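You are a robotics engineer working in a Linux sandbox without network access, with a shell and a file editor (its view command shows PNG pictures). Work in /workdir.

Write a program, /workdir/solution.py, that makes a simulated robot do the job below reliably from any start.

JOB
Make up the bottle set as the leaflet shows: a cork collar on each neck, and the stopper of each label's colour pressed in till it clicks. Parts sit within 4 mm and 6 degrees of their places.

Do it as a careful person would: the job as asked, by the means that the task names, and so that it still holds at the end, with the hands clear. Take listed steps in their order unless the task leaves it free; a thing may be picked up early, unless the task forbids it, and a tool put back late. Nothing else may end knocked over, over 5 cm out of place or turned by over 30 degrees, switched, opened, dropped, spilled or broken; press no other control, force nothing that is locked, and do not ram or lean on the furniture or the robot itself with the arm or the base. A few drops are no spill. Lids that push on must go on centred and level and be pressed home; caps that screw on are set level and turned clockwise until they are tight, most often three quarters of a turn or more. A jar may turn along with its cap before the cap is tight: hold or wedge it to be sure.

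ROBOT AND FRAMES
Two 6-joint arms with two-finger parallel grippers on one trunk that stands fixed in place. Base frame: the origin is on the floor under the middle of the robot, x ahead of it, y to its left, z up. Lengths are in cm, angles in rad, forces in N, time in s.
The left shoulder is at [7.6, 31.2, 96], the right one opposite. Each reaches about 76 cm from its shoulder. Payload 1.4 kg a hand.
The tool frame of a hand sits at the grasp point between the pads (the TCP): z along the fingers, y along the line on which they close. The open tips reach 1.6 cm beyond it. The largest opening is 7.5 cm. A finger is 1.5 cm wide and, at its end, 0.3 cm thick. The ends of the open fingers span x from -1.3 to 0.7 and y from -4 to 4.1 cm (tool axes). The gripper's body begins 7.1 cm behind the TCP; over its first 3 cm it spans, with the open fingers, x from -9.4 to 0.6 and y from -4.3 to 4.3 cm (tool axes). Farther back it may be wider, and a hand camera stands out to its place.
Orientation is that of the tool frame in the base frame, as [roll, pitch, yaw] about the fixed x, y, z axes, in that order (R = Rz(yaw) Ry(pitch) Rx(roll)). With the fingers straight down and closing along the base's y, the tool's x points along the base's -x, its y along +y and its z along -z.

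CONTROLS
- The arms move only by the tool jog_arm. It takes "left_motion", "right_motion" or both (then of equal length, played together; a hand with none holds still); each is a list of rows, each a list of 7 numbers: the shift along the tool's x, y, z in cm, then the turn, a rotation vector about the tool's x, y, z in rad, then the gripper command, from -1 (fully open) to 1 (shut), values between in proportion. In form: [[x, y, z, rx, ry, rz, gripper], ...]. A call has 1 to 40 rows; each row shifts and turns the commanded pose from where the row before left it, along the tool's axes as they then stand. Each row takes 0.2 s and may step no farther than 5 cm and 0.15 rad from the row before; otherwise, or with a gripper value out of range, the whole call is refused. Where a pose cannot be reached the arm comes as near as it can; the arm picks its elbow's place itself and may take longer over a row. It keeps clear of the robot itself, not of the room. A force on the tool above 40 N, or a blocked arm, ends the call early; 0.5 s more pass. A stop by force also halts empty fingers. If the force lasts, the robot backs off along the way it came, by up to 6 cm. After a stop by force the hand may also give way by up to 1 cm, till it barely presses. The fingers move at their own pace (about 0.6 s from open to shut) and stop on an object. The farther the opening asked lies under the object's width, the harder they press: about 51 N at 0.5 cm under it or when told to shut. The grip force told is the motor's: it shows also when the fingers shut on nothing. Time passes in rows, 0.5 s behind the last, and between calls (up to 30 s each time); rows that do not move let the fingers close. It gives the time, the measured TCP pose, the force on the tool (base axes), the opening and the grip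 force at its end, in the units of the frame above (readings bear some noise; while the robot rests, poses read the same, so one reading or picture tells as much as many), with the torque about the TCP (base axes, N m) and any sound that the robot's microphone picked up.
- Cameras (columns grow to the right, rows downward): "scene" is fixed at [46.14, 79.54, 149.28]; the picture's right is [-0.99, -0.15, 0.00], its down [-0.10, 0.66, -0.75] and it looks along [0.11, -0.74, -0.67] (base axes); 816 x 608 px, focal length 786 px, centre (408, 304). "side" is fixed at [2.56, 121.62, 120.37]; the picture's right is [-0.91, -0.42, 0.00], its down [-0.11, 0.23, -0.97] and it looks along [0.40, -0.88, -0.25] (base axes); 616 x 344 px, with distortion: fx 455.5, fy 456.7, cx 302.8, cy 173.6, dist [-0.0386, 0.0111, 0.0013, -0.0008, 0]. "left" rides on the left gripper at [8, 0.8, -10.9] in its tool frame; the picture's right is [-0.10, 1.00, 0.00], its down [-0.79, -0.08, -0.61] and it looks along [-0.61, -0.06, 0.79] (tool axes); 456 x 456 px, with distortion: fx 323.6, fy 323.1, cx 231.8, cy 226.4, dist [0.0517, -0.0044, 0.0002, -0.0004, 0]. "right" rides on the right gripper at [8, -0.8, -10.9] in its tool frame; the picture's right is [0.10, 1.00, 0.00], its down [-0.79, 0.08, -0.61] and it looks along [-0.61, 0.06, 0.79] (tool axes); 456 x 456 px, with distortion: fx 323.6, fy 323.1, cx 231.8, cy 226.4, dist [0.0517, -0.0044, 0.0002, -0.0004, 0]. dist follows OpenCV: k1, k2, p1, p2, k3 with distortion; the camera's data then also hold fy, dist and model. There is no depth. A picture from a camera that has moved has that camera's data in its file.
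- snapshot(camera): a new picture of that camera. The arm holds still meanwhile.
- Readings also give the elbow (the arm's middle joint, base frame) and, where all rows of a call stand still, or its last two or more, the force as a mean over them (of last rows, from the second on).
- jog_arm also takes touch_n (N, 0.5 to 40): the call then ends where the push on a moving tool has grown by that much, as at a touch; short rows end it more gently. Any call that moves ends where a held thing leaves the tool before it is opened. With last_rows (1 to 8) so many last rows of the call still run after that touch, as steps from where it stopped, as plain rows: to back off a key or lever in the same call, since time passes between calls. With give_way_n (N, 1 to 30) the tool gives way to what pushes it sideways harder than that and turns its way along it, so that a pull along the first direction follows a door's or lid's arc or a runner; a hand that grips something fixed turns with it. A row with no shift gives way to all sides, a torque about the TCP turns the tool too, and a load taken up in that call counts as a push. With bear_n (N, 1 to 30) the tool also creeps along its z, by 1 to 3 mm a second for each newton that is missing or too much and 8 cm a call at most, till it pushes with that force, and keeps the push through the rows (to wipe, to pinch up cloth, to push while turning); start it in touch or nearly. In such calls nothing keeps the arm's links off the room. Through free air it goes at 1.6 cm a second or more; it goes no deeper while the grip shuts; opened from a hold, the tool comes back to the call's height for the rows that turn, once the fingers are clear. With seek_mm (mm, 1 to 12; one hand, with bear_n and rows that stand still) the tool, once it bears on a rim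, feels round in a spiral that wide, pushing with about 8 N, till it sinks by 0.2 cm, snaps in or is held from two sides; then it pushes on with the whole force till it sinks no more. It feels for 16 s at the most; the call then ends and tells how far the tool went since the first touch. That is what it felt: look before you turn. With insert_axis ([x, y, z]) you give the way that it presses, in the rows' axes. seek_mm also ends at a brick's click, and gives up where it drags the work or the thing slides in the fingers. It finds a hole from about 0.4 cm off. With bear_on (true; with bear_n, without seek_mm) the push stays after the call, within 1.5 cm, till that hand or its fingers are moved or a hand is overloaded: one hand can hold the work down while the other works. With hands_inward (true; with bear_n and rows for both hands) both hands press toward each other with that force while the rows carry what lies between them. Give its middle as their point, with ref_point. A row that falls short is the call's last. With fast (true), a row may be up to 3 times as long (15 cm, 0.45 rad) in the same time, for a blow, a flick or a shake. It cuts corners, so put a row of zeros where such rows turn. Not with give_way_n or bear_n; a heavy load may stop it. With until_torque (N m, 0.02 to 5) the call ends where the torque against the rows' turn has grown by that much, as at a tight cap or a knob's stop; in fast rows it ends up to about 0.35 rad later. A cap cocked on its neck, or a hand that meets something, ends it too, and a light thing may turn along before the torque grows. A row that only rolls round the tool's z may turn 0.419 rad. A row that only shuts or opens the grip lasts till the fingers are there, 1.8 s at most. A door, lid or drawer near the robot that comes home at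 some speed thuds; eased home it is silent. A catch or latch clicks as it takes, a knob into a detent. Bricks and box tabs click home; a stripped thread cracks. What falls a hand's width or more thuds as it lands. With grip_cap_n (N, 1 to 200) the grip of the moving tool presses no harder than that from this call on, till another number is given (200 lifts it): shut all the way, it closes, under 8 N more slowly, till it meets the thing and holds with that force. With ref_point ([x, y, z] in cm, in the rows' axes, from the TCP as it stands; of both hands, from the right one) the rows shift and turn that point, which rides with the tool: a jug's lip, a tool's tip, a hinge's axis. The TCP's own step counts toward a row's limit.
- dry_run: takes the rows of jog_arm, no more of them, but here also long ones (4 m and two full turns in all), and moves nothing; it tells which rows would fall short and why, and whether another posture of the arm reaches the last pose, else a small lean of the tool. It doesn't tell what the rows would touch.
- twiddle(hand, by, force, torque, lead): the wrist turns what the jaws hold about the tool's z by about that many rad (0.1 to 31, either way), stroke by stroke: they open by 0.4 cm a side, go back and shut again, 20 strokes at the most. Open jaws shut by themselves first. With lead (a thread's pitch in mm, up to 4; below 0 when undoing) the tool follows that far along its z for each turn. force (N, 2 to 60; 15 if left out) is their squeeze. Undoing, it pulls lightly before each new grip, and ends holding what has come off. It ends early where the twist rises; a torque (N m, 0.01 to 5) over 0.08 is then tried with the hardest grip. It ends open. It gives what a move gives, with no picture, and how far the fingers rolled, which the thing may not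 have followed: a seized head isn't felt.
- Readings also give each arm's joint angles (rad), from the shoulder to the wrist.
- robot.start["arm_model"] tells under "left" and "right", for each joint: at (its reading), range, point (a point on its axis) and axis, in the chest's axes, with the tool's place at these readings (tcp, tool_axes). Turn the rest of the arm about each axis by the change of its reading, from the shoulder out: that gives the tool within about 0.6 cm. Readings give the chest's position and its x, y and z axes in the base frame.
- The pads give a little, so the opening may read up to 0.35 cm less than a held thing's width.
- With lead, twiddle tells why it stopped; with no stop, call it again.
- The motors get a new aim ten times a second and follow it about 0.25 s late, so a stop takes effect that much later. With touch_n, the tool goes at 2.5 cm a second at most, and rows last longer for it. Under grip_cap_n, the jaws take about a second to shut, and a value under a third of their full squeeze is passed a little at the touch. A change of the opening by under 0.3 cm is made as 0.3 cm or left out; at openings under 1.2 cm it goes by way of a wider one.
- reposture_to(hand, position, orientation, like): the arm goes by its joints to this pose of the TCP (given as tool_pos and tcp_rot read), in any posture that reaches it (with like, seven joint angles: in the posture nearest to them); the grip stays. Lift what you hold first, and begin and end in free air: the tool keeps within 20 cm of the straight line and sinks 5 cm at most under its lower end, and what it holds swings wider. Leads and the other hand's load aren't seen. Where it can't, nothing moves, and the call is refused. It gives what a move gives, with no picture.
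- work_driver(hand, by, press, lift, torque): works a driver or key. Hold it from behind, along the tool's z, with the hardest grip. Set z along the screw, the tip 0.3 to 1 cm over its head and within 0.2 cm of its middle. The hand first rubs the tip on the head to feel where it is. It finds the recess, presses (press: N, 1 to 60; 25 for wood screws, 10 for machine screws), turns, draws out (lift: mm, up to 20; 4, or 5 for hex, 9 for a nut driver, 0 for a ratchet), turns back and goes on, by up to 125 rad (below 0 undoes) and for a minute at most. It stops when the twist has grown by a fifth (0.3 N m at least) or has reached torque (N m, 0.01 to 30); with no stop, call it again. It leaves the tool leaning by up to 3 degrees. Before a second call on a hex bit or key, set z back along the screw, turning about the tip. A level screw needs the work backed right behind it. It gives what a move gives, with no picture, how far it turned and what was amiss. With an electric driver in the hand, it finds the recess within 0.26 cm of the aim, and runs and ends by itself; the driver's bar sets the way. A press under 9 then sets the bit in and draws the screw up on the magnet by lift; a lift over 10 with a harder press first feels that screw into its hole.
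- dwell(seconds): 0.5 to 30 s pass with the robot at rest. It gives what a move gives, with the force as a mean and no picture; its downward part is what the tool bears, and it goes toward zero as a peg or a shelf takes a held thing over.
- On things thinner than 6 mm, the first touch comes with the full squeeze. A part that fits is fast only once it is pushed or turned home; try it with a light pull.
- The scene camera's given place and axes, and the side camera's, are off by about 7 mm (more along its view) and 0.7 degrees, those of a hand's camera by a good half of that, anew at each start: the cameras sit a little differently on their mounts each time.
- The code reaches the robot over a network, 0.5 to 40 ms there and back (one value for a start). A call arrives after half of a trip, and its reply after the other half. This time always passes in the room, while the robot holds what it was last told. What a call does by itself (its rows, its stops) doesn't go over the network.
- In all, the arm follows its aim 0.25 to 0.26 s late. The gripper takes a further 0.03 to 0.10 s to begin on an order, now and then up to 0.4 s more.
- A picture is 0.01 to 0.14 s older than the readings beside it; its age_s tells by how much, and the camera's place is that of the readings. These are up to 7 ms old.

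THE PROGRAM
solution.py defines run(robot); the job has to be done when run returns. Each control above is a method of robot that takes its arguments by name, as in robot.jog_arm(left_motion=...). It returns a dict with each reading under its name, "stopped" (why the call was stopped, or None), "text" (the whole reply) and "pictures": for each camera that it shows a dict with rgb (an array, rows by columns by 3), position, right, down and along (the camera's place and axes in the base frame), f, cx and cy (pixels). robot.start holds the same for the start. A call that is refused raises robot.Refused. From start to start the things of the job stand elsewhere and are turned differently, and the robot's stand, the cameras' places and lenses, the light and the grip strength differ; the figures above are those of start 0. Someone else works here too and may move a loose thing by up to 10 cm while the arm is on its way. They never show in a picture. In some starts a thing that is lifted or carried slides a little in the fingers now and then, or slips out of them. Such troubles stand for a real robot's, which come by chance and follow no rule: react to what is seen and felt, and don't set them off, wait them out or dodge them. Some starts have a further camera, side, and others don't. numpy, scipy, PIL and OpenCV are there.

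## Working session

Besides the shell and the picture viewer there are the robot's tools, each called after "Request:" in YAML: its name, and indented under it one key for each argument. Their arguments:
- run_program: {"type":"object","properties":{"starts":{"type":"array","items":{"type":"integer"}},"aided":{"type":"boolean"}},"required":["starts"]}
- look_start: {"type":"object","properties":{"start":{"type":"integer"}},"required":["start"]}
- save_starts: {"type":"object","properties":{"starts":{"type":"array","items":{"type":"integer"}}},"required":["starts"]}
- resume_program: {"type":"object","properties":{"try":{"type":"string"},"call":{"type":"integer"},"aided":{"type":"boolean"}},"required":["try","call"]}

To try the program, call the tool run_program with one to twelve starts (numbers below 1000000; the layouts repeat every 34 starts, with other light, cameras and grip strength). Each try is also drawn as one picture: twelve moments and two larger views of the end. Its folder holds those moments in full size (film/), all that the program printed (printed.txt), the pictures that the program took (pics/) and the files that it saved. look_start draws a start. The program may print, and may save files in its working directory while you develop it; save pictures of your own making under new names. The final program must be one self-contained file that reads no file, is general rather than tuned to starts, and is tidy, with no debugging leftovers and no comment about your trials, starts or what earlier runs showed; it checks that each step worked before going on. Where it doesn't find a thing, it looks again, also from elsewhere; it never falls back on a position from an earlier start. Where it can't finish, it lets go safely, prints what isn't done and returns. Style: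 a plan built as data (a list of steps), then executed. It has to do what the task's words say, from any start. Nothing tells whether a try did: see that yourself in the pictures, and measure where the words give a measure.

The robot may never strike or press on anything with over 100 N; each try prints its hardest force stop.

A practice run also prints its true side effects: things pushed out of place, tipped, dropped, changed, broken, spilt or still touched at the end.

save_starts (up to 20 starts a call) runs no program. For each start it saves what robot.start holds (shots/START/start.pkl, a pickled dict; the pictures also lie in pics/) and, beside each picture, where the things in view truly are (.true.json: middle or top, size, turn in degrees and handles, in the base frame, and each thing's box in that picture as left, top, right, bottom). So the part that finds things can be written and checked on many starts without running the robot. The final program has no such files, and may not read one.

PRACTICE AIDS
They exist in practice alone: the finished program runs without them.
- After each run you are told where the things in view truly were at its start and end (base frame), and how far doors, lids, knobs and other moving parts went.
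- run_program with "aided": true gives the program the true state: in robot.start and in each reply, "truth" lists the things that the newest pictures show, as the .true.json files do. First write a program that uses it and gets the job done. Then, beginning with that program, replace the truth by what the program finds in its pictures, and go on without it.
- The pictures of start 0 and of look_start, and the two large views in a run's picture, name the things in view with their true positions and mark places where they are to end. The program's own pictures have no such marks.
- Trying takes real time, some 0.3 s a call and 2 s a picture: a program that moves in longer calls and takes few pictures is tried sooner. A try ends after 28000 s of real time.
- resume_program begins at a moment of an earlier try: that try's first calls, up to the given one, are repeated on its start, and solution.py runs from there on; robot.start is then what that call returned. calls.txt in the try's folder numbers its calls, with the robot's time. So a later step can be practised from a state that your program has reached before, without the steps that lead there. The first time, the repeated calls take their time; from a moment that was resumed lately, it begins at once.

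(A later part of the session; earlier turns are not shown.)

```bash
            commands.append(np.where(moving, stop + self.lead[self.direction + 1, range(6)] - self.sag(stop), commands[-1]))
        self.play(commands[1:] + commands[-1:])
        if free and self.synced:
            learned = np.flatnonzero((np.abs(route[-1] - route[0]) > 0.015) & (np.abs(route[-1] - self.joints) < 0.025))
            self.lead[self.direction[learned] + 1, learned] += 0.35 * (route[-1] - self.joints)[learned]

    def straight(self, start, end):
        """Joint readings along the straight way between two poses."""
        shift, twist = end[:3, 3] - start[:3, 3], turn_vector(end[:3, :3] @ start[:3, :3].T)
        shares = np.linspace(0, 1, int(max(length(shift) / 2, length(twist) / 0.1)) + 2)[1:]
        route = [self.linkage.solve(pose(start[:3, 3] + k * shift, turn(k * twist) @ start[:3, :3]), self.direction)
                 for k in shares]
        if any(joints is None or joint_margin(joints) < -0.02 for joints in route):
            raise Setback(f"the {self.name} arm cannot reach there")
        return route

    def glide(self, *goals, pace=0.55, free=True):
        """Moves in straight lines through poses."""
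        legs = [self.straight(a, b) for a, b in itertools.pairwise([self.pose(), *goals])]
        self.follow([joints for leg in legs for joints in leg], pace, free)

    def crossing(self, point, goal):
        """How far a point in the tool's frame misses a goal if the shoulder alone lowers it, and the slopes of that."""
        point = carry(self.pose(), point)
        slopes = twists_at(point, self.linkage.joint_motions())[:3]
        flatten = np.c_[np.eye(2), -slopes[:2, 1] / slopes[2, 1]]
        return flatten @ (point - goal), flatten @ slopes

    def line_up(self, point, goal, tolerance):
        """Trims the first joint and the wrist, each with a short run-up, till the point would come down on the goal."""
        trim = np.zeros(6)
        for _ in range(6):
            miss, slopes = self.crossing(point, goal)
            steps = np.zeros(6)
            steps[[0, 3]] = np.linalg.solve(slopes[:, [0, 3]], -miss)
            chosen = np.abs(steps) * length(slopes.T) > tolerance
            if not chosen.any():
                return
            wanted, self.direction[chosen] = self.joints + steps.clip(-0.04, 0.04), 1
            resting = np.r_[self.command[0], self.at_ease()[1:]]
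            run_up = np.where(chosen, wanted + self.lead[0] - self.sag(wanted) - 0.012, resting)
            arrival = np.where(chosen, wanted + self.lead[2] - self.sag(wanted) + trim, resting)
            self.play([run_up, run_up, (run_up + arrival) / 2, arrival, arrival])
            trim += 0.6 * chosen * (wanted - self.joints)

    def sink(self, point, height):
        """Lowers a point in the tool's frame to a height by the shoulder alone, while friction holds the other joints."""
        point, start, shoulder = carry(self.pose(), point), self.at_ease(), np.eye(6)[1]
        step = (height - point[2]) / twists_at(point, self.linkage.joint_motions())[2, 1]
        start[0], self.direction[1] = (start[0] + self.command[0]) / 2, 1
        start += shoulder * np.ptp(self.lead[:, 1]) / 2
        self.play([start + shoulder * step * share for share in (0, 0.2, 0.4, 0.6, 0.8, 1, 1)])

    def press(self, start, force):
        """Pushes straight down with about a force, by leaning the command on from a start."""
        goal = start + force * self.strain(self.joints)
        self.play([*np.linspace(self.command, goal, 4)[1:], goal])

    def ease(self):
        """Takes all push off the hand."""
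        for _ in range(3):
            goal = self.joints + self.lead[[0, 2]].mean(0)
            self.play([*np.linspace(self.command, goal, 4)[1:]])
            if abs(self.push) < 8:
                return

    def set_opening(self, opening):
        self.opening = min(opening, FULL_OPENING)
        self.play([self.command] * 3)

    def withdraw(self):
        """Leaves the work by the way that was planned for it."""
        while self.way_out and self.way_out[0][2, 3] < self.pose()[2, 3] + 0.2:
            self.way_out.pop(0)
        if self.way_out:
            first = self.way_out[0]
            straight_up = [shifted(self.pose(), Z * (first[2, 3] - self.pose()[2, 3]))] if len(self.way_out) > 1 else [first]
            self.glide(*straight_up, *self.way_out[1:])
        self.way_out = []


E
python3 - <<'E'
s=open('/workdir/src/7_planning.py').read()
s=s.replace("PITCHES = np.radians(np.arange(-45, 56, 5))","PITCHES = np.radians(np.r_[-55:61:5, 130:151:5, -150:-129:5])")
s=s.replace("GRIP_HEIGHT =","RELAY_COST = 2.5\nGRIP_HEIGHT =")
a=s.index('def grip(');b=s.index('def hand_balls')
s=s[:a]+'''def hold_for(shape, pitch, pinch=PINCH):
    """The pose in the tool's frame of a round part that is gripped at a pitch to its axis."""
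    rotation = tool_rotation(0, pitch).T
    return pose(pinch - rotation @ Z * GRIP_HEIGHT[shape.name], rotation)


'''+s[b:]
a=s.index('@dataclass');b=s.index('    def clearance')
s=s[:a]+'''@dataclass
class Spot:
    """A pose for a part, how far it must rise from there to be free, and what it sits in or on."""
    place: np.ndarray
    rise: float = 1.2
    base: Thing = None


@dataclass
class Visit:
    """A way for a hand down to a spot: from the perch to the lifted pose, then straight down to its work."""
    arm: Arm
    spot: Spot
    spin: np.ndarray
    hold: np.ndarray
    opening: float
    cost: float = 0.0
    lifted: np.ndarray = None
    perch: np.ndarray = None

    def work(self):
        return self.spot.place @ self.spin @ inverse(self.hold)

    def resembles(self, other):
        step = inverse(self.work()) @ other.work()
        return self.arm is other.arm and length(step[:3, 3]) < 2 and length(turn_vector(step[:3, :3])) < 0.3


class Planner:
    """Rates ways of taking and placing one part among the things as they are believed to stand."""

    def __init__(self, arms, obstacles, part, play=2.2, barred=()):
        self.arms, self.part, self.barred = arms, part, barred
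        self.opening = 2 * part.shape.radius + play
        self.hand = hand_balls(self.opening)
        self.obstacles = [(thing, inverse(thing.pose()), thing.position()) for thing in obstacles if thing is not part]

'''+s[b:]
a=s.index('    def complete(')
s=s[:a]+'''    def complete(self, visit):
        """Adds the best way out, and the cost of tight gaps and of a blocked view; false if there is none."""
        work, base = visit.work(), visit.spot.base
        visit.lifted = shifted(work, Z * visit.spot.rise)
        points = forward(visit.arm.side, visit.arm.linkage.solve(work))[1]
        forearm = self.clearance(np.linspace(points[2], points[4], 8), np.full(8, 4.0))
        gap = min(self.sweep(self.hand, work, visit.lifted), forearm)
        if gap < 0.3 or any(visit.resembles(other) for other in self.barred):
            return False
        held = part_balls(self.part.shape, visit.hold)
        target = carry(visit.spot.place, [Z * self.part.shape.height / 2])
        climb = max(CEILING - lowest(np.vstack([self.hand, held]), visit.lifted), 3.0)
        ways = []
        for lean in (1.0, 0.5, 0.0):
            way = Z * (1 - lean) - work[:3, 2] * lean
            perch = shifted(visit.lifted, way * climb / way[2])
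            posture = max(self.posture_cost(visit.arm.linkage.solve(place)) for place in (visit.lifted, perch))
            if np.isfinite(posture):
                tight = min(gap, self.sweep(self.hand, visit.lifted, perch), self.sweep(held, visit.lifted, perch, [base]) + 0.3)
                eyes = [carry(place, (8, 0, -10.9)) for place in (visit.lifted, perch)]
                blocked = np.mean([any(thing.shape.hides(carry(back, target), carry(back, eye), 0.4).any()
                                       for thing, back, _ in self.obstacles if not base or not (thing is base or thing.rides(base)))
                                   for eye in eyes])
                if tight >= 0.3:
                    ways.append((0.3 * posture + 1.5 * max(0, 1.8 - tight) ** 2 + 1.5 * blocked + 0.3 * (1 - lean), perch))
                    if tight > 1.8 and not blocked:
                        break
        if ways:
            extra, visit.perch = min(ways, key=lambda way: way[0])
            visit.cost += extra
        return bool(ways)

    def visit(self, arm, spot, hold, bound=np.inf):
        """The best workable visit to a spot with the part held so, if one costs less than the bound."""
        options, best = [], None
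        for spin in SPINS:
            visit = Visit(arm, spot, spin, hold, self.opening)
            work = visit.work()
            if (work[2, 2] < -0.45 and abs(work[2, 1]) < 0.25 and lowest(self.hand, work) > TABLE_HEIGHT - 0.1
                    and lowest(self.hand[self.hand[:, 2] < -3], work) > TABLE_HEIGHT + 0.8):
                visit.cost = self.posture_cost(arm.linkage.solve(work)) + 4 * abs(work[2, 1])
                options.append(visit)
        for visit in sorted(options, key=lambda option: option.cost):
            if visit.cost < bound - 0.15 and self.complete(visit) and visit.cost < bound:
                best, bound = visit, visit.cost
        return best

    def transfer(self, start, goal, bound=np.inf):
        """The cost and the visits of the cheapest way from start to goal in one grip."""
        best = bound, []
        for pitch, arm in itertools.product(sorted(PITCHES, key=lambda pitch: abs(pitch - 0.25)), self.arms):
            awkward, hold = (5 if goal.base else 1) * min(abs(pitch - 0.25), 1.3) ** 2, hold_for(self.part.shape, pitch)
            placing = self.visit(arm, goal, hold, best[0] - awkward) if awkward < best[0] - 0.15 else None
            taking = self.visit(arm, start, hold, best[0] - awkward - placing.cost) if placing else None
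            if taking:
                best = awkward + placing.cost + taking.cost, [taking, placing]
        return best

    def stations(self, goal, places, tier):
        """Where the part may go next, with the cost of going on: the goal, then standing rests, then lying ones."""
        if tier == 0:
            return [(0.0, goal)]
        shape = self.part.shape
        room = 3.0 + (shape.radius if tier == 1 else shape.height / 2 + 1)
        free = [place for place in places if self.clearance(np.array([[*place, TABLE_HEIGHT + 1]]), np.array([room - 3])) > 2.5]
        rests = [Spot(shape.resting(0, 0, place)) for place in free[:12 if tier == 1 else 3]]
        if tier == 1:
            return [(RELAY_COST + self.transfer(rest, goal)[0], rest) for rest in rests]
        stations = []
        for rest, heading in itertools.product(rests, np.radians(np.arange(0, 360, 45))):
            onward = 2 * RELAY_COST + self.transfer(Spot(shape.resting(shape.tilts[1], heading, rest.place[:2, 3])), rest)[0]
            stations += [(onward + tilt, Spot(shape.resting(tilt, heading, rest.place[:2, 3]))) for tilt in (shape.tilts[1], 1.8)]
        return stations

    def next_visits(self, start, goal, places):
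        """The visits of the best next move: a taking and a placing, or a placing alone for a part in a hand."""
        holder = next((arm for arm in self.arms if arm.load is self.part), None)
        least, best = np.inf, []
        for tier in range(3):
            if least < (0, RELAY_COST + 1, np.inf)[tier]:
                break
            for onward, spot in sorted(self.stations(goal, places, tier), key=lambda station: station[0]):
                if onward >= least:
                    break
                if holder:
                    visit = self.visit(holder, spot, self.part.local(), least - onward)
                    cost, visits = (visit.cost, [visit]) if visit else (np.inf, [])
                else:
                    cost, visits = self.transfer(start, spot, least - onward)
                if visits:
                    least, best = onward + cost, visits
        return best


'''
s=s.replace("HEADINGS = np.radians(np.arange(-180, 180, 12))","SPINS = [pose(rotation=turn(Z * angle)) for angle in np.radians(np.arange(0, 360, 10))]")
s=s.replace('''@dataclass
class Spot:''','''def lowest(balls, tool):
    return (balls[:, :3] @ tool[2, :3] - balls[:, 3]).min() + tool[2, 3]


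@dataclass
class Spot:''')
open('/workdir/src/7_planning.py','w').write(s)
E
cat > src/8_scene.py <<'E'
# ------------------------------------------------------------------ the scene

SET = (("green", "red"), ("brown", "black"), ("blue", "white"), ("clear", "yellow"))  # glass and label, from the left


class Scene:
    """All that is known of the table, kept up to date from pictures."""

    def __init__(self, robot):
        self.robot, self.belief = robot, Belief()
        belief, pictures = self.belief, robot.start["pictures"]
        self.arms = [Arm(robot, belief, name) for name in SIDES]
        fixed = pictures["scene"]
        axes = Rotation.from_matrix(np.c_[fixed["right"], fixed["down"], fixed["along"]]).as_matrix()
        self.cameras = {arm.name: arm.camera for arm in self.arms}
        self.cameras["scene"] = Frame(belief, None, pose(fixed["position"], axes), [0.7] * 3 + [0.01] * 3)
        self.trunk, self.leaflet = Thing(belief, TRUNK), Thing(belief, LEAFLET, paints=("ink", "white"))
        self.stand = Thing(belief, STAND, paints=("dark wood", "hollow", "table"))
        self.holder = Thing(belief, HOLDER, paints=("pale wood", "hollow", "table"))
        self.bottles = [Thing(belief, BOTTLE, glass, (label, glass)) for glass, label in SET]
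        self.stoppers = [Thing(belief, STOPPER, label, (label, "cork")) for _, label in SET]
        self.collars = [Thing(belief, COLLAR, "cork", ("cork",)) for _ in SET]
        for kind in (self.bottles, self.stoppers):
            for thing in kind:
                thing.rivals = [other.paints for other in kind if other is not thing]
        self.things = [self.stand, self.holder, self.leaflet, *self.bottles, *self.stoppers, *self.collars]
        self.plate_evidence, self.thorough, self.footprints = 0.0, False, []
        for arm in self.arms:
            track(Picture(pictures[arm.name], arm.camera), [arm.hand], [])

    def obstacles(self):
        return [thing for thing in self.things if thing.sightings] + [self.trunk]

    def blockers(self):
        return self.obstacles() + [body for arm in self.arms for body in (arm.hand, arm.links)]

    def look(self, camera):
        """Takes a picture and brings the belief up to date; returns the things that turned up in a new place."""
        picture = Picture(self.robot.snapshot(camera=camera)["pictures"][camera], self.cameras[camera])
        for arm in self.arms:
            if arm.load and arm.name == camera:
                self.watch_load(picture, arm)
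        loads = [arm.load for arm in self.arms]
        standing = [thing for thing in self.things if thing.sightings and thing is not self.leaflet and thing not in loads]
        merits = {}
        for thing, trace in track(picture, standing, self.blockers()).items():
            if trace.share > 0.5 and steep(picture, thing.middle()):
                merits[thing] = trace.support * paint_match(picture, thing, self.blockers())
                thing.missed = merits[thing] < 0.18
                thing.sightings += (merits[thing] > 0.3) - (thing.missed and thing.sightings == 1)
        turned_up = []
        for thing in self.things:
            doubtful = not thing.sightings or thing.missed or merits.get(thing, 1) < 0.45
            if doubtful and thing.parent is None and self.search(picture, thing, merits.get(thing, 0)):
                turned_up.append(thing)
        if self.stand.sightings and not self.stand.missed:
            self.read_plate(picture)
        return turned_up

    def watch_load(self, picture, arm):
        """Finds how the part now sits between the fingers, where it may have slid."""
        part, down = arm.load, -arm.pose()[2, :3]
        swing = np.r_[np.cross(Y, part.local()[:3, 3] - PINCH), Y]
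        for slide, angle in ((0.08, 0.012), (0.6, 0.15)):
            self.belief.loosen(part.block, np.c_[np.r_[down * slide, 0, 0, 0], np.r_[X * slide / 3, 0, 0, 0], swing * angle])
            trace = track(picture, [part], self.blockers()).get(part)
            part.missed = trace is None or trace.support < 0.4
            if not part.missed:
                return

    def search(self, picture, thing, merit_now):
        """Looks for a thing that is not where it was; tells whether it turned up somewhere else."""
        known = thing.sightings or thing.missed
        blockers = [blocker for blocker in self.blockers() if blocker is not thing and not blocker.missed]
        tilts = thing.shape.tilts if known or self.thorough else thing.shape.tilts[:1]
        merit, place = find(picture, thing, blockers, tilts, 15.0 if thing.sightings else np.inf)
        if merit < max(0.36 if self.thorough else 0.45, merit_now + 0.15):
            return False
        step = inverse(thing.pose()) @ place
        moved = not thing.sightings or length(step[:3, 3]) > 0.7 or step[2, 2] < 0.95
        doubts = slack(thing.shape, place, 5.0, 0.3) if thing is not self.leaflet else (5, 5, 1, 0.04, 0.04, 0.3)
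        thing.attach(None, place, doubts)
        thing.sightings, thing.missed = 1 if moved else thing.sightings, False
        drop = fit(self.belief, [Trace(picture, thing, blockers + [thing])], self.belief.mean.copy(), (2, 2))[0]
        self.belief.cov = self.belief.cov - drop
        if thing is self.stand and moved:
            self.plate_evidence = min(self.plate_evidence, 0.1)
        return moved

    def read_plate(self, picture):
        """Weighs which long side of the stand bears the brass plate, and keeps that side toward the stand's -y."""
        place, eye = self.stand.pose(), picture.camera.position()
        for sign in (1, -1):
            middle, ends = (carry(place, [(x, -3.85 * sign, z) for x in xs for z in (1.1, 1.5, 1.9)])
                            for xs in ((-4, -3, -1.5, 0, 1.5, 3, 4), (-12, -9, -7, 7, 9, 12)))
            middle, ends = (points[picture.covers(points) & ~hidden(points, eye, self.blockers(), self.stand)]
                            for points in (middle, ends))
            squareness = -sign * unit(eye - place[:3, 3]) @ place[:3, 1]
            if len(middle) >= 9 and len(ends) >= 6 and squareness > 0.2:
                brass = picture.likeness("brass", middle).mean() - picture.likeness("brass", ends).mean()
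                self.plate_evidence += sign * (brass - 0.2) * min(1, squareness / 0.4)
        if self.plate_evidence < 0:
            self.stand.home, self.plate_evidence = self.stand.home @ HALF_TURN, -self.plate_evidence

    def lose(self, thing):
        """Gives up the pose of a thing, but keeps its last place to search from."""
        thing.attach(None, thing.pose(), np.zeros(6))
        thing.sightings, thing.missed = 0, True

    def free_places(self):
        """Places that must be on the table, because they lie amid things that stood on it; the handiest come first."""
        planes, grid = ConvexHull(self.footprints).equations, table_grid(5.0)[:, :2]
        grid = grid[(grid @ planes[:, :2].T + planes[:, 2]).max(1) < -1.5]
        return grid[np.argsort(length((grid - (38, 0)) * (1, 1.3)))]


E
cat > src/9_job.py <<'E'
# ------------------------------------------------------------------ the job

@dataclass
class Step:
    """Puts a part into its seat, which is given as the place of its foot in the frame of its base."""
    stage: int
    words: str
    part: Thing
    base: Thing
    seat: tuple
    clicks: bool = False
    needs: list = field(default_factory=list)
    done: bool = False

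    def spot(self):
        return Spot(self.base.pose() @ pose(self.seat), self.base.shape.height - self.seat[2] + 0.8, self.base)


def make_plan(scene):
    """The leaflet's steps: bottles from the far end of the stand on, then collars, then stoppers."""
    holes = carry(scene.stand.pose(), np.outer(HOLES, X))
    far_first = np.argsort(-length(holes - arm_root(1)))
    collars = sorted(scene.collars, key=lambda collar: collar.position()[1])
    bottles, rings, stoppers = [], [], []
    for index in far_first:
        bottle, stopper = scene.bottles[index], scene.stoppers[index]
        collar = collars[list(np.argsort(holes[:, 1])).index(index)]
        bottles.append(Step(1, f"stand the {bottle.name} in its hole", bottle, scene.stand, (HOLES[index], 0, 0.8)))
        rings.append(Step(2, f"put a collar on the {bottle.name}", collar, bottle, (0, 0, 7.8), needs=bottles[-1:]))
        stoppers.append(Step(3, f"press the {stopper.name} into the {bottle.name}", stopper, bottle, (0, 0, 9.3),
                             clicks=True, needs=[bottles[-1], rings[-1]]))
    return bottles + rings + stoppers


class Job:
    """Carries out steps with the arms, checking each move against pictures and readings."""
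    AIMS = ((0, 0), (0, 0), (0.15, 0), (-0.1, 0.12), (-0.1, -0.12), (0.25, 0.1))

    def __init__(self, robot):
        self.scene = Scene(robot)
        self.arms, self.belief, self.barred = self.scene.arms, self.scene.belief, []

    # moving about

    @staticmethod
    def lookout(arm, heading, radius, height, pitch):
        place = arm_root(arm.side) * (1, 1, 0) + (radius * np.cos(heading), radius * np.sin(heading), height)
        return pose(place, tool_rotation(heading, pitch))

    def home(self, arm):
        return self.lookout(arm, 0.7 * arm.side, 17, 104, 0.17)

    def route(self, arm, goal):
        """Joint readings that lead to a high pose above the things, drawn in as far as the leaflet requires."""
        balls = np.vstack([hand_balls(FULL_OPENING), *([part_balls(arm.load.shape, arm.load.local())] if arm.load else [])])
        tall = Planner(self.arms, [thing for thing in self.scene.obstacles() if thing.shape in (LEAFLET, TRUNK)], arm.load or self.scene.bottles[0])
        end, drawn_in, routes = arm.linkage.solve(goal), arm.linkage.solve(self.lookout(arm, 0, 25, 104, 0.3)), []
        for pull in (0.0, 0.4, 1.0):
            route, gap = [], np.inf
            for share in np.linspace(0, 1, 13)[1:-1]:
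                joints = arm.joints + share * (end - arm.joints)
                joints[1:4] += pull * min(1, 3 * share, 3 - 3 * share) * (drawn_in - joints)[1:4]
                tool = arm.linkage.pose_at(joints)
                joints[1] -= max(0, CEILING - 0.5 - lowest(balls, tool)) / length(tool[:2, 3] - arm_root(arm.side)[:2])
                gap = min(gap, tall.clearance(carry(arm.linkage.pose_at(joints), balls[:, :3]), balls[:, 3]))
                route.append(joints)
            routes.append((min(gap, 2.5) - 0.2 * pull, route + [end]))
        return max(routes, key=lambda option: option[0])[1]

    def travel(self, arm, goal):
        self.clear_for(arm)
        arm.sync()
        arm.parked = False
        arm.follow(self.route(arm, goal))

    def park(self, arm):
        if not arm.parked:
            arm.sync()
            arm.follow(self.route(arm, self.home(arm)))
            arm.parked = True

    def clear_for(self, arm):
        for other in self.arms:
            if other is not arm:
                self.park(other)

    # looking

    def look_at(self, target, arm, swing=0.0, radius=None):
        """Points a hand's camera at a place on the table and takes a picture."""
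        way = target[:2] - arm_root(arm.side)[:2]
        heading, pitch = np.clip(np.arctan2(way[1], way[0]) + swing, -1.3, 1.3), np.interp(length(way), (20, 60), (-0.08, 0.3))
        goal = self.lookout(arm, heading, radius or np.clip(length(way) - 17, 17, 42), 104, pitch)
        self.clear_for(arm)
        if arm.passes(self.route(arm, goal)):
            self.travel(arm, goal)
            self.scene.look(arm.name)

    def look_over(self):
        """Takes a picture of the whole table with the arms out of the way."""
        self.clear_for(None)
        self.scene.look("scene")

    def locate(self, thing, enough=1):
        """Looks from more and more places till a thing has been seen often enough."""
        last, arms = thing.position(), sorted(self.arms, key=lambda arm: length(thing.position() - arm_root(arm.side)))
        near = [(last, arms[0], 0.0), (last, arms[1], 0.0), (last, arms[0], 0.3), (last, arms[0], -0.3)]
        sweep = [(np.array([x, y * arm.side]), arm, 0.0) for arm in arms
                 for x, y in ((25, 55), (55, 50), (62, 22), (55, -5), (30, 0), (27, 28))]
        looks = [lambda view=view: self.look_at(*view) for view in (near if last.any() else []) + sweep]
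        looks.insert(1 if last.any() else 0, self.look_over)
        for count, look in enumerate(looks):
            if thing.sightings >= enough and not thing.missed:
                break
            self.scene.thorough = count > 0
            if count == 5 and thing.parent is None and thing is not self.scene.stand:
                self.scene.lose(thing)
            look()
        self.scene.thorough = False
        return thing.sightings >= enough and not thing.missed

    def survey(self):
        """Finds all things, and the front of the stand."""
        scene = self.scene
        self.look_over()
        for arm in self.arms:
            for heading in (-0.6, 0.25):
                self.travel(arm, self.lookout(arm, heading * arm.side, 22, 106, 0.35))
                scene.look(arm.name)
        for thing in scene.things:
            self.locate(thing, 1 if thing is scene.leaflet else 2)
        scene.footprints = [thing.position()[:2] for thing in scene.things if thing.sightings]
        if not scene.stand.sightings:
            raise Setback("the stand is nowhere to be seen")
        for arm, radius in itertools.product(self.arms, (17, 30)):
            if scene.plate_evidence < 0.3:
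                self.look_at(scene.stand.position(), arm, radius=radius)
        if scene.plate_evidence < 0.05:
            raise Setback("the front of the stand cannot be told")

    def check(self, arm, thing):
        """Takes a picture with a hand's camera; the work goes on only if all is as it was planned for."""
        for moved in self.scene.look(arm.name):
            if moved is thing or (thing and thing.rides(moved)) or length((moved.position() - arm.pose()[:3, 3])[:2]) < 25:
                raise Setback(f"the {moved.name} is not where it was")
        for doubtful in (thing, self.scene.stand if thing and thing.rides(self.scene.stand) else None):
            if doubtful and doubtful.missed:
                raise Setback(f"the {doubtful.name} is not to be seen")

    # handling

    def plan_move(self, step):
        """The visits of the next move of a step's part that the robot can follow."""
        part = step.part
        for play in (2.2, 2.2, 2.2, 2.2, 1.2, 1.2, 1.2):
            planner = Planner(self.arms, self.scene.obstacles(), part, play, self.barred)
            start = Spot(part.pose(), step.spot().rise, step.base) if part.parent is step.base else Spot(part.pose())
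            visits = planner.next_visits(start, step.spot(), self.scene.free_places())
            if not visits:
                continue
            arm = visits[0].arm
            self.clear_for(arm)
            refused = [visit for visit in visits if not arm.passes(
                self.route(arm, visit.perch) + arm.straight(visit.perch, visit.lifted) + arm.straight(visit.lifted, visit.work()))]
            if not refused:
                return visits
            self.barred += refused
        raise Setback(f"no hand has a way for the {part.name}")

    def come_to(self, visit, thing):
        self.travel(visit.arm, visit.perch)
        self.check(visit.arm, thing)
        visit.arm.way_out = [visit.lifted, visit.perch]

    def take(self, part, visit):
        arm = visit.arm

        def work(height=0.0):
            return shifted(part.pose() @ visit.spin @ inverse(visit.hold), Z * height)

        arm.opening = visit.opening
        self.come_to(visit, part)
        arm.glide(work(visit.spot.rise), work(0.5))
        self.check(arm, part)
        for _ in range(3):
            arm.glide(work(), free=False)
            error = carry(inverse(work()) @ arm.pose(), PINCH) - PINCH
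            if length(error) < 0.25:
                break
        if length(error) > 0.6:
            self.barred.append(visit)
            raise Setback(f"the hand did not get down to the {part.name}")
        arm.set_opening(0)
        if not arm.holds(part.shape):
            arm.set_opening(visit.opening)
            part.missed = True
            raise Setback(f"the fingers did not close on the {part.name}")
        seen = inverse(arm.pose()) @ part.pose()
        pinch = carry(seen, Z * GRIP_HEIGHT[part.shape.name]) * (1, 0, 1)
        part.attach(arm.linkage, hold_for(part.shape, np.arctan2(-seen[0, 2], -seen[2, 2]), pinch), (0.1, 0.04, 0.06, 0.008, 0.02, 0))
        arm.load = part
        arm.withdraw()
        self.scene.look(arm.name)

    def let_go(self, visit, base, place, doubts):
        arm, part = visit.arm, visit.arm.load
        arm.ease()
        arm.load = None
        part.attach(base, place, doubts)
        arm.set_opening(visit.opening)
        arm.withdraw()

    def set_down(self, part, visit):
        """Leaves the part on the table, to be taken again in another way."""
        arm, place = visit.arm, visit.spot.place @ visit.spin
        self.come_to(visit, None)
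        arm.glide(shifted(place @ inverse(part.local()), Z * 1.2), shifted(place @ inverse(part.local()), Z * 0.7))
        self.check(arm, None)
        arm.glide(shifted(place @ inverse(part.local()), -Z * 0.15), free=False)
        arm.press(arm.command, 1.5)
        place[:2, 3] = part.position()[:2]
        self.let_go(visit, None, place, slack(part.shape, place, 0.3, 0.1))
        self.scene.look(arm.name)

    def jostle(self, base):
        """Allows for what a touch may have done to the stand and to a bottle in it."""
        self.belief.loosen(self.scene.stand.block, (0.06, 0.06, 0, 0, 0, 0.004))
        if base.shape is BOTTLE:
            self.belief.loosen(base.block, (0.04, 0.04, 0, 0.002, 0.002, 0))

    def seat(self, step, visit):
        """Lowers the held part into its seat, presses it home and lets go."""
        arm, part, base = visit.arm, step.part, step.base
        rim = base.shape.height - step.seat[2]

        def work(height):
            return base.pose() @ pose(step.seat + Z * height) @ visit.spin @ inverse(part.local())

        def height():
            return carry(inverse(base.pose()), part.position())[2] - step.seat[2]

        self.come_to(visit, base)
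        arm.heard_click = False
        for aim in self.AIMS:
            arm.glide(work(rim + 1.8), work(rim + 0.8))
            self.check(arm, base)
            mouth = carry(base.pose(), step.seat + Z * rim)
            outward = unit((mouth - arm_root(arm.side)) * (1, 1, 0))
            mouth += (aim[0] + 0.03) * outward + aim[1] * np.cross(Z, outward)
            arm.line_up(part.local()[:3, 3], mouth, 0.12 if part.shape is BOTTLE else 0.07)
            arm.sink(part.local()[:3, 3], mouth[2] - 1.3)
            self.jostle(base)
            if height() < rim - 0.5:
                break
            arm.ease()
        else:
            self.barred.append(visit)
            raise Setback(f"the {part.name} does not find its way in")
        arm.glide(work(-0.1), pace=0.25, free=False)
        start = (arm.command + arm.at_ease()) / 2
        for force in range(6, 48, 5) if step.clicks else (4, 8, 12, 16):
            if arm.heard_click or arm.push > 32 or (not step.clicks and force > 4 and height() < 0.25):
                break
            arm.press(start, force)
        self.jostle(base)
        if not arm.heard_click if step.clicks else height() > 0.5:
            arm.ease()
            raise Setback(f"the {part.name} does not go home")
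        self.let_go(visit, base, pose(step.seat), (0.06, 0.06, 0.03, 0.003, 0.003, 0) if part.shape is BOTTLE else (0.08, 0.08, 0.15, 0.01, 0.01, 0))
        step.done = True
        self.scene.look(arm.name)

    def recover(self):
        """Brings the hands up after a setback, and notes what they no longer hold."""
        for arm in self.arms:
            for _ in range(4):
                if arm.load and not arm.holds(arm.load.shape):
                    self.scene.lose(arm.load)
                    arm.load = None
                try:
                    if arm.load:
                        arm.set_opening(0)
                    arm.withdraw()
                    break
                except Setback:
                    continue

    def attempt(self, step):
        """Makes the next move of a step."""
        held = any(arm.load is step.part for arm in self.arms)
        for thing in (self.scene.stand, *([] if held else [step.part])):
            if not self.locate(thing):
                raise Setback(f"the {thing.name} is nowhere to be seen")
        if not held:
            self.take(step.part, self.plan_move(step)[0])
        visit = self.plan_move(step)[0]
        if visit.spot.base:
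            self.seat(step, visit)
        else:
            self.set_down(step.part, visit)

    def execute(self, plan):
        for step in plan:
            for _ in range(8):
                if step.done or not all(need.done for need in step.needs):
                    break
                try:
                    self.attempt(step)
                except Setback as setback:
                    print(f"{step.words}: {setback}")
                    self.recover()
        self.clear_for(None)


def run(robot):
    job = Job(robot)
    job.survey()
    plan = make_plan(job.scene)
    job.execute(plan)
    for step in plan:
        if not step.done:
            print("not done:", step.words)
E
python3 - <<'E'
s=open('/workdir/src/3_belief.py').read()
s=s.replace('''    def pose(self):
        return self.mounting() @ forward(self.side, self.joints + self.errors(self.factors))[0]
''','''    def pose_at(self, joints):
        return self.mounting() @ forward(self.side, joints + self.errors(self.factors))[0]

    def pose(self):
        return self.pose_at(self.joints)
''')
open('/workdir/src/3_belief.py','w').write(s)
E
cat > tmp/t4.py <<'E'
from core import *
class Fake:
    def __init__(s,i): s.start=pickle.load(open(f'/workdir/shots/{i}/start.pkl','rb'))
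def world(i):
    J=Job(Fake(i));S=J.scene;cs=list(S.collars)
    S.leaflet.attach(None,pose((60,5,74),turn(-Z*np.pi/2)),np.zeros(6))
    for t in allt[i]:
        sh=shape_of(t['name']) or LEAFLET;P=true_pose(t)@pose((0,-9.65*(sh is LEAFLET),0))
        th=cs.pop() if sh is COLLAR else [x for x in S.things if x.shape is sh and (not sh.walls or x.name.split()[0]==t['name'].split()[0])][0]
        if t['tilt'] and sh.walls: P=sh.resting(sh.tilts[1],1.,P[:2,3])
        th.attach(None,P,np.zeros(6));th.sightings=2
    S.footprints=[t.position()[:2] for t in S.things if t.sightings];return J
if __name__=='__main__':
  h=hold_for(BOTTLE,.4);print(np.arctan2(-h[0,2],-h[2,2]))
  for i in map(int,sys.argv[1:]):
    J=world(i);S=J.scene;out=[];t0=time.time()
    for st in make_plan(S):
        o=''
        for k in range(4):
            for play in(2.2,1.2):
                v=Planner(J.arms,S.obstacles(),st.part,play).next_visits(Spot(st.part.pose()),st.spot(),S.free_places())
                if v: break
            if not v: o+='---';break
            o+='%s%+d%s'%(v[0].arm.name[0],round(np.degrees(np.arctan2(-v[0].hold[0,2],-v[0].hold[2,2]))),'*'*(play<2))+('(%.0f)'%(v[0].cost+v[1].cost) if v[0].cost+v[1].cost>1.5 else '')
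            if v[1].spot.base: break
            st.part.attach(None,v[1].spot.place,np.zeros(6));o+='>'
        st.part.attach(st.base,pose(st.seat),np.zeros(6));out.append(o)
    print('%2d'%i,' '.join(out),'%.0fs'%(time.time()-t0),flush=True)
E
cd tmp; (timeout 560 python3 t4.py $(seq 0 2 33) > o0.txt 2>&1 &) ; timeout 560 python3 t4.py $(seq 1 2 33) > o1.txt 2>&1; while pgrep -f t4.py >/dev/null; do sleep 2; done; cat o0.txt o1.txt
```

```text
0.4
Traceback (most recent call last):
  File "/workdir/tmp/t4.py", line 16, in <module>
    J=world(i);S=J.scene;out=[];t0=time.time()
  File "/workdir/tmp/t4.py", line 5, in world
    J=Job(Fake(i));S=J.scene;cs=list(S.collars)
  File "/workdir/src/9_job.py", line 40, in __init__
    self.scene = Scene(robot)
                 ~~~~~^^^^^^^
  File "/workdir/src/8_scene.py", line 12, in __init__
    self.arms = [Arm(robot, belief, name) for name in SIDES]
                 ~~~^^^^^^^^^^^^^^^^^^^^^
  File "/workdir/src/6_arm.py", line 16, in __init__
    self.hand, self.links = Thing(belief, None), Thing(belief, None)
                            ~~~~~^^^^^^^^^^^^^^
  File "/workdir/src/3_belief.py", line 59, in __init__
    self.shape, self.paints, self.name = shape, paints, f"{colour} {shape.name}".strip()
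                                                                    ^^^^^^^^^^
AttributeError: 'NoneType' object has no attribute 'name'
0.4
Traceback (most recent call last):
  File "/workdir/tmp/t4.py", line 16, in <module>
    J=world(i);S=J.scene;out=[];t0=time.time()
  File "/workdir/tmp/t4.py", line 5, in world
    J=Job(Fake(i));S=J.scene;cs=list(S.collars)
  File "/workdir/src/9_job.py", line 40, in __init__
    self.scene = Scene(robot)
                 ~~~~~^^^^^^^
  File "/workdir/src/8_scene.py", line 12, in __init__
    self.arms = [Arm(robot, belief, name) for name in SIDES]
                 ~~~^^^^^^^^^^^^^^^^^^^^^
  File "/workdir/src/6_arm.py", line 16, in __init__
    self.hand, self.links = Thing(belief, None), Thing(belief, None)
                            ~~~~~^^^^^^^^^^^^^^
  File "/workdir/src/3_belief.py", line 59, in __init__
    self.shape, self.paints, self.name = shape, paints, f"{colour} {shape.name}".strip()
                                                                    ^^^^^^^^^^
AttributeError: 'NoneType' object has no attribute 'name'
```

```bash
cd /workdir; ls; cat build.sh; wc -l src/*.py
```

```text
__pycache__
build.sh
exp
pics
runs
shots
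solution.py
src
start0
tmp
#!/bin/bash
cd /workdir; cat src/[0-9]_*.py "$@" > solution.py; python3 -m py_compile solution.py && wc -l solution.py
  137 src/1_geometry.py
  171 src/2_shapes.py
  128 src/3_belief.py
  243 src/4_tracking.py
  136 src/5_finding.py
  197 src/6_arm.py
  191 src/7_planning.py
  116 src/8_scene.py
  322 src/9_job.py
 1641 total
```

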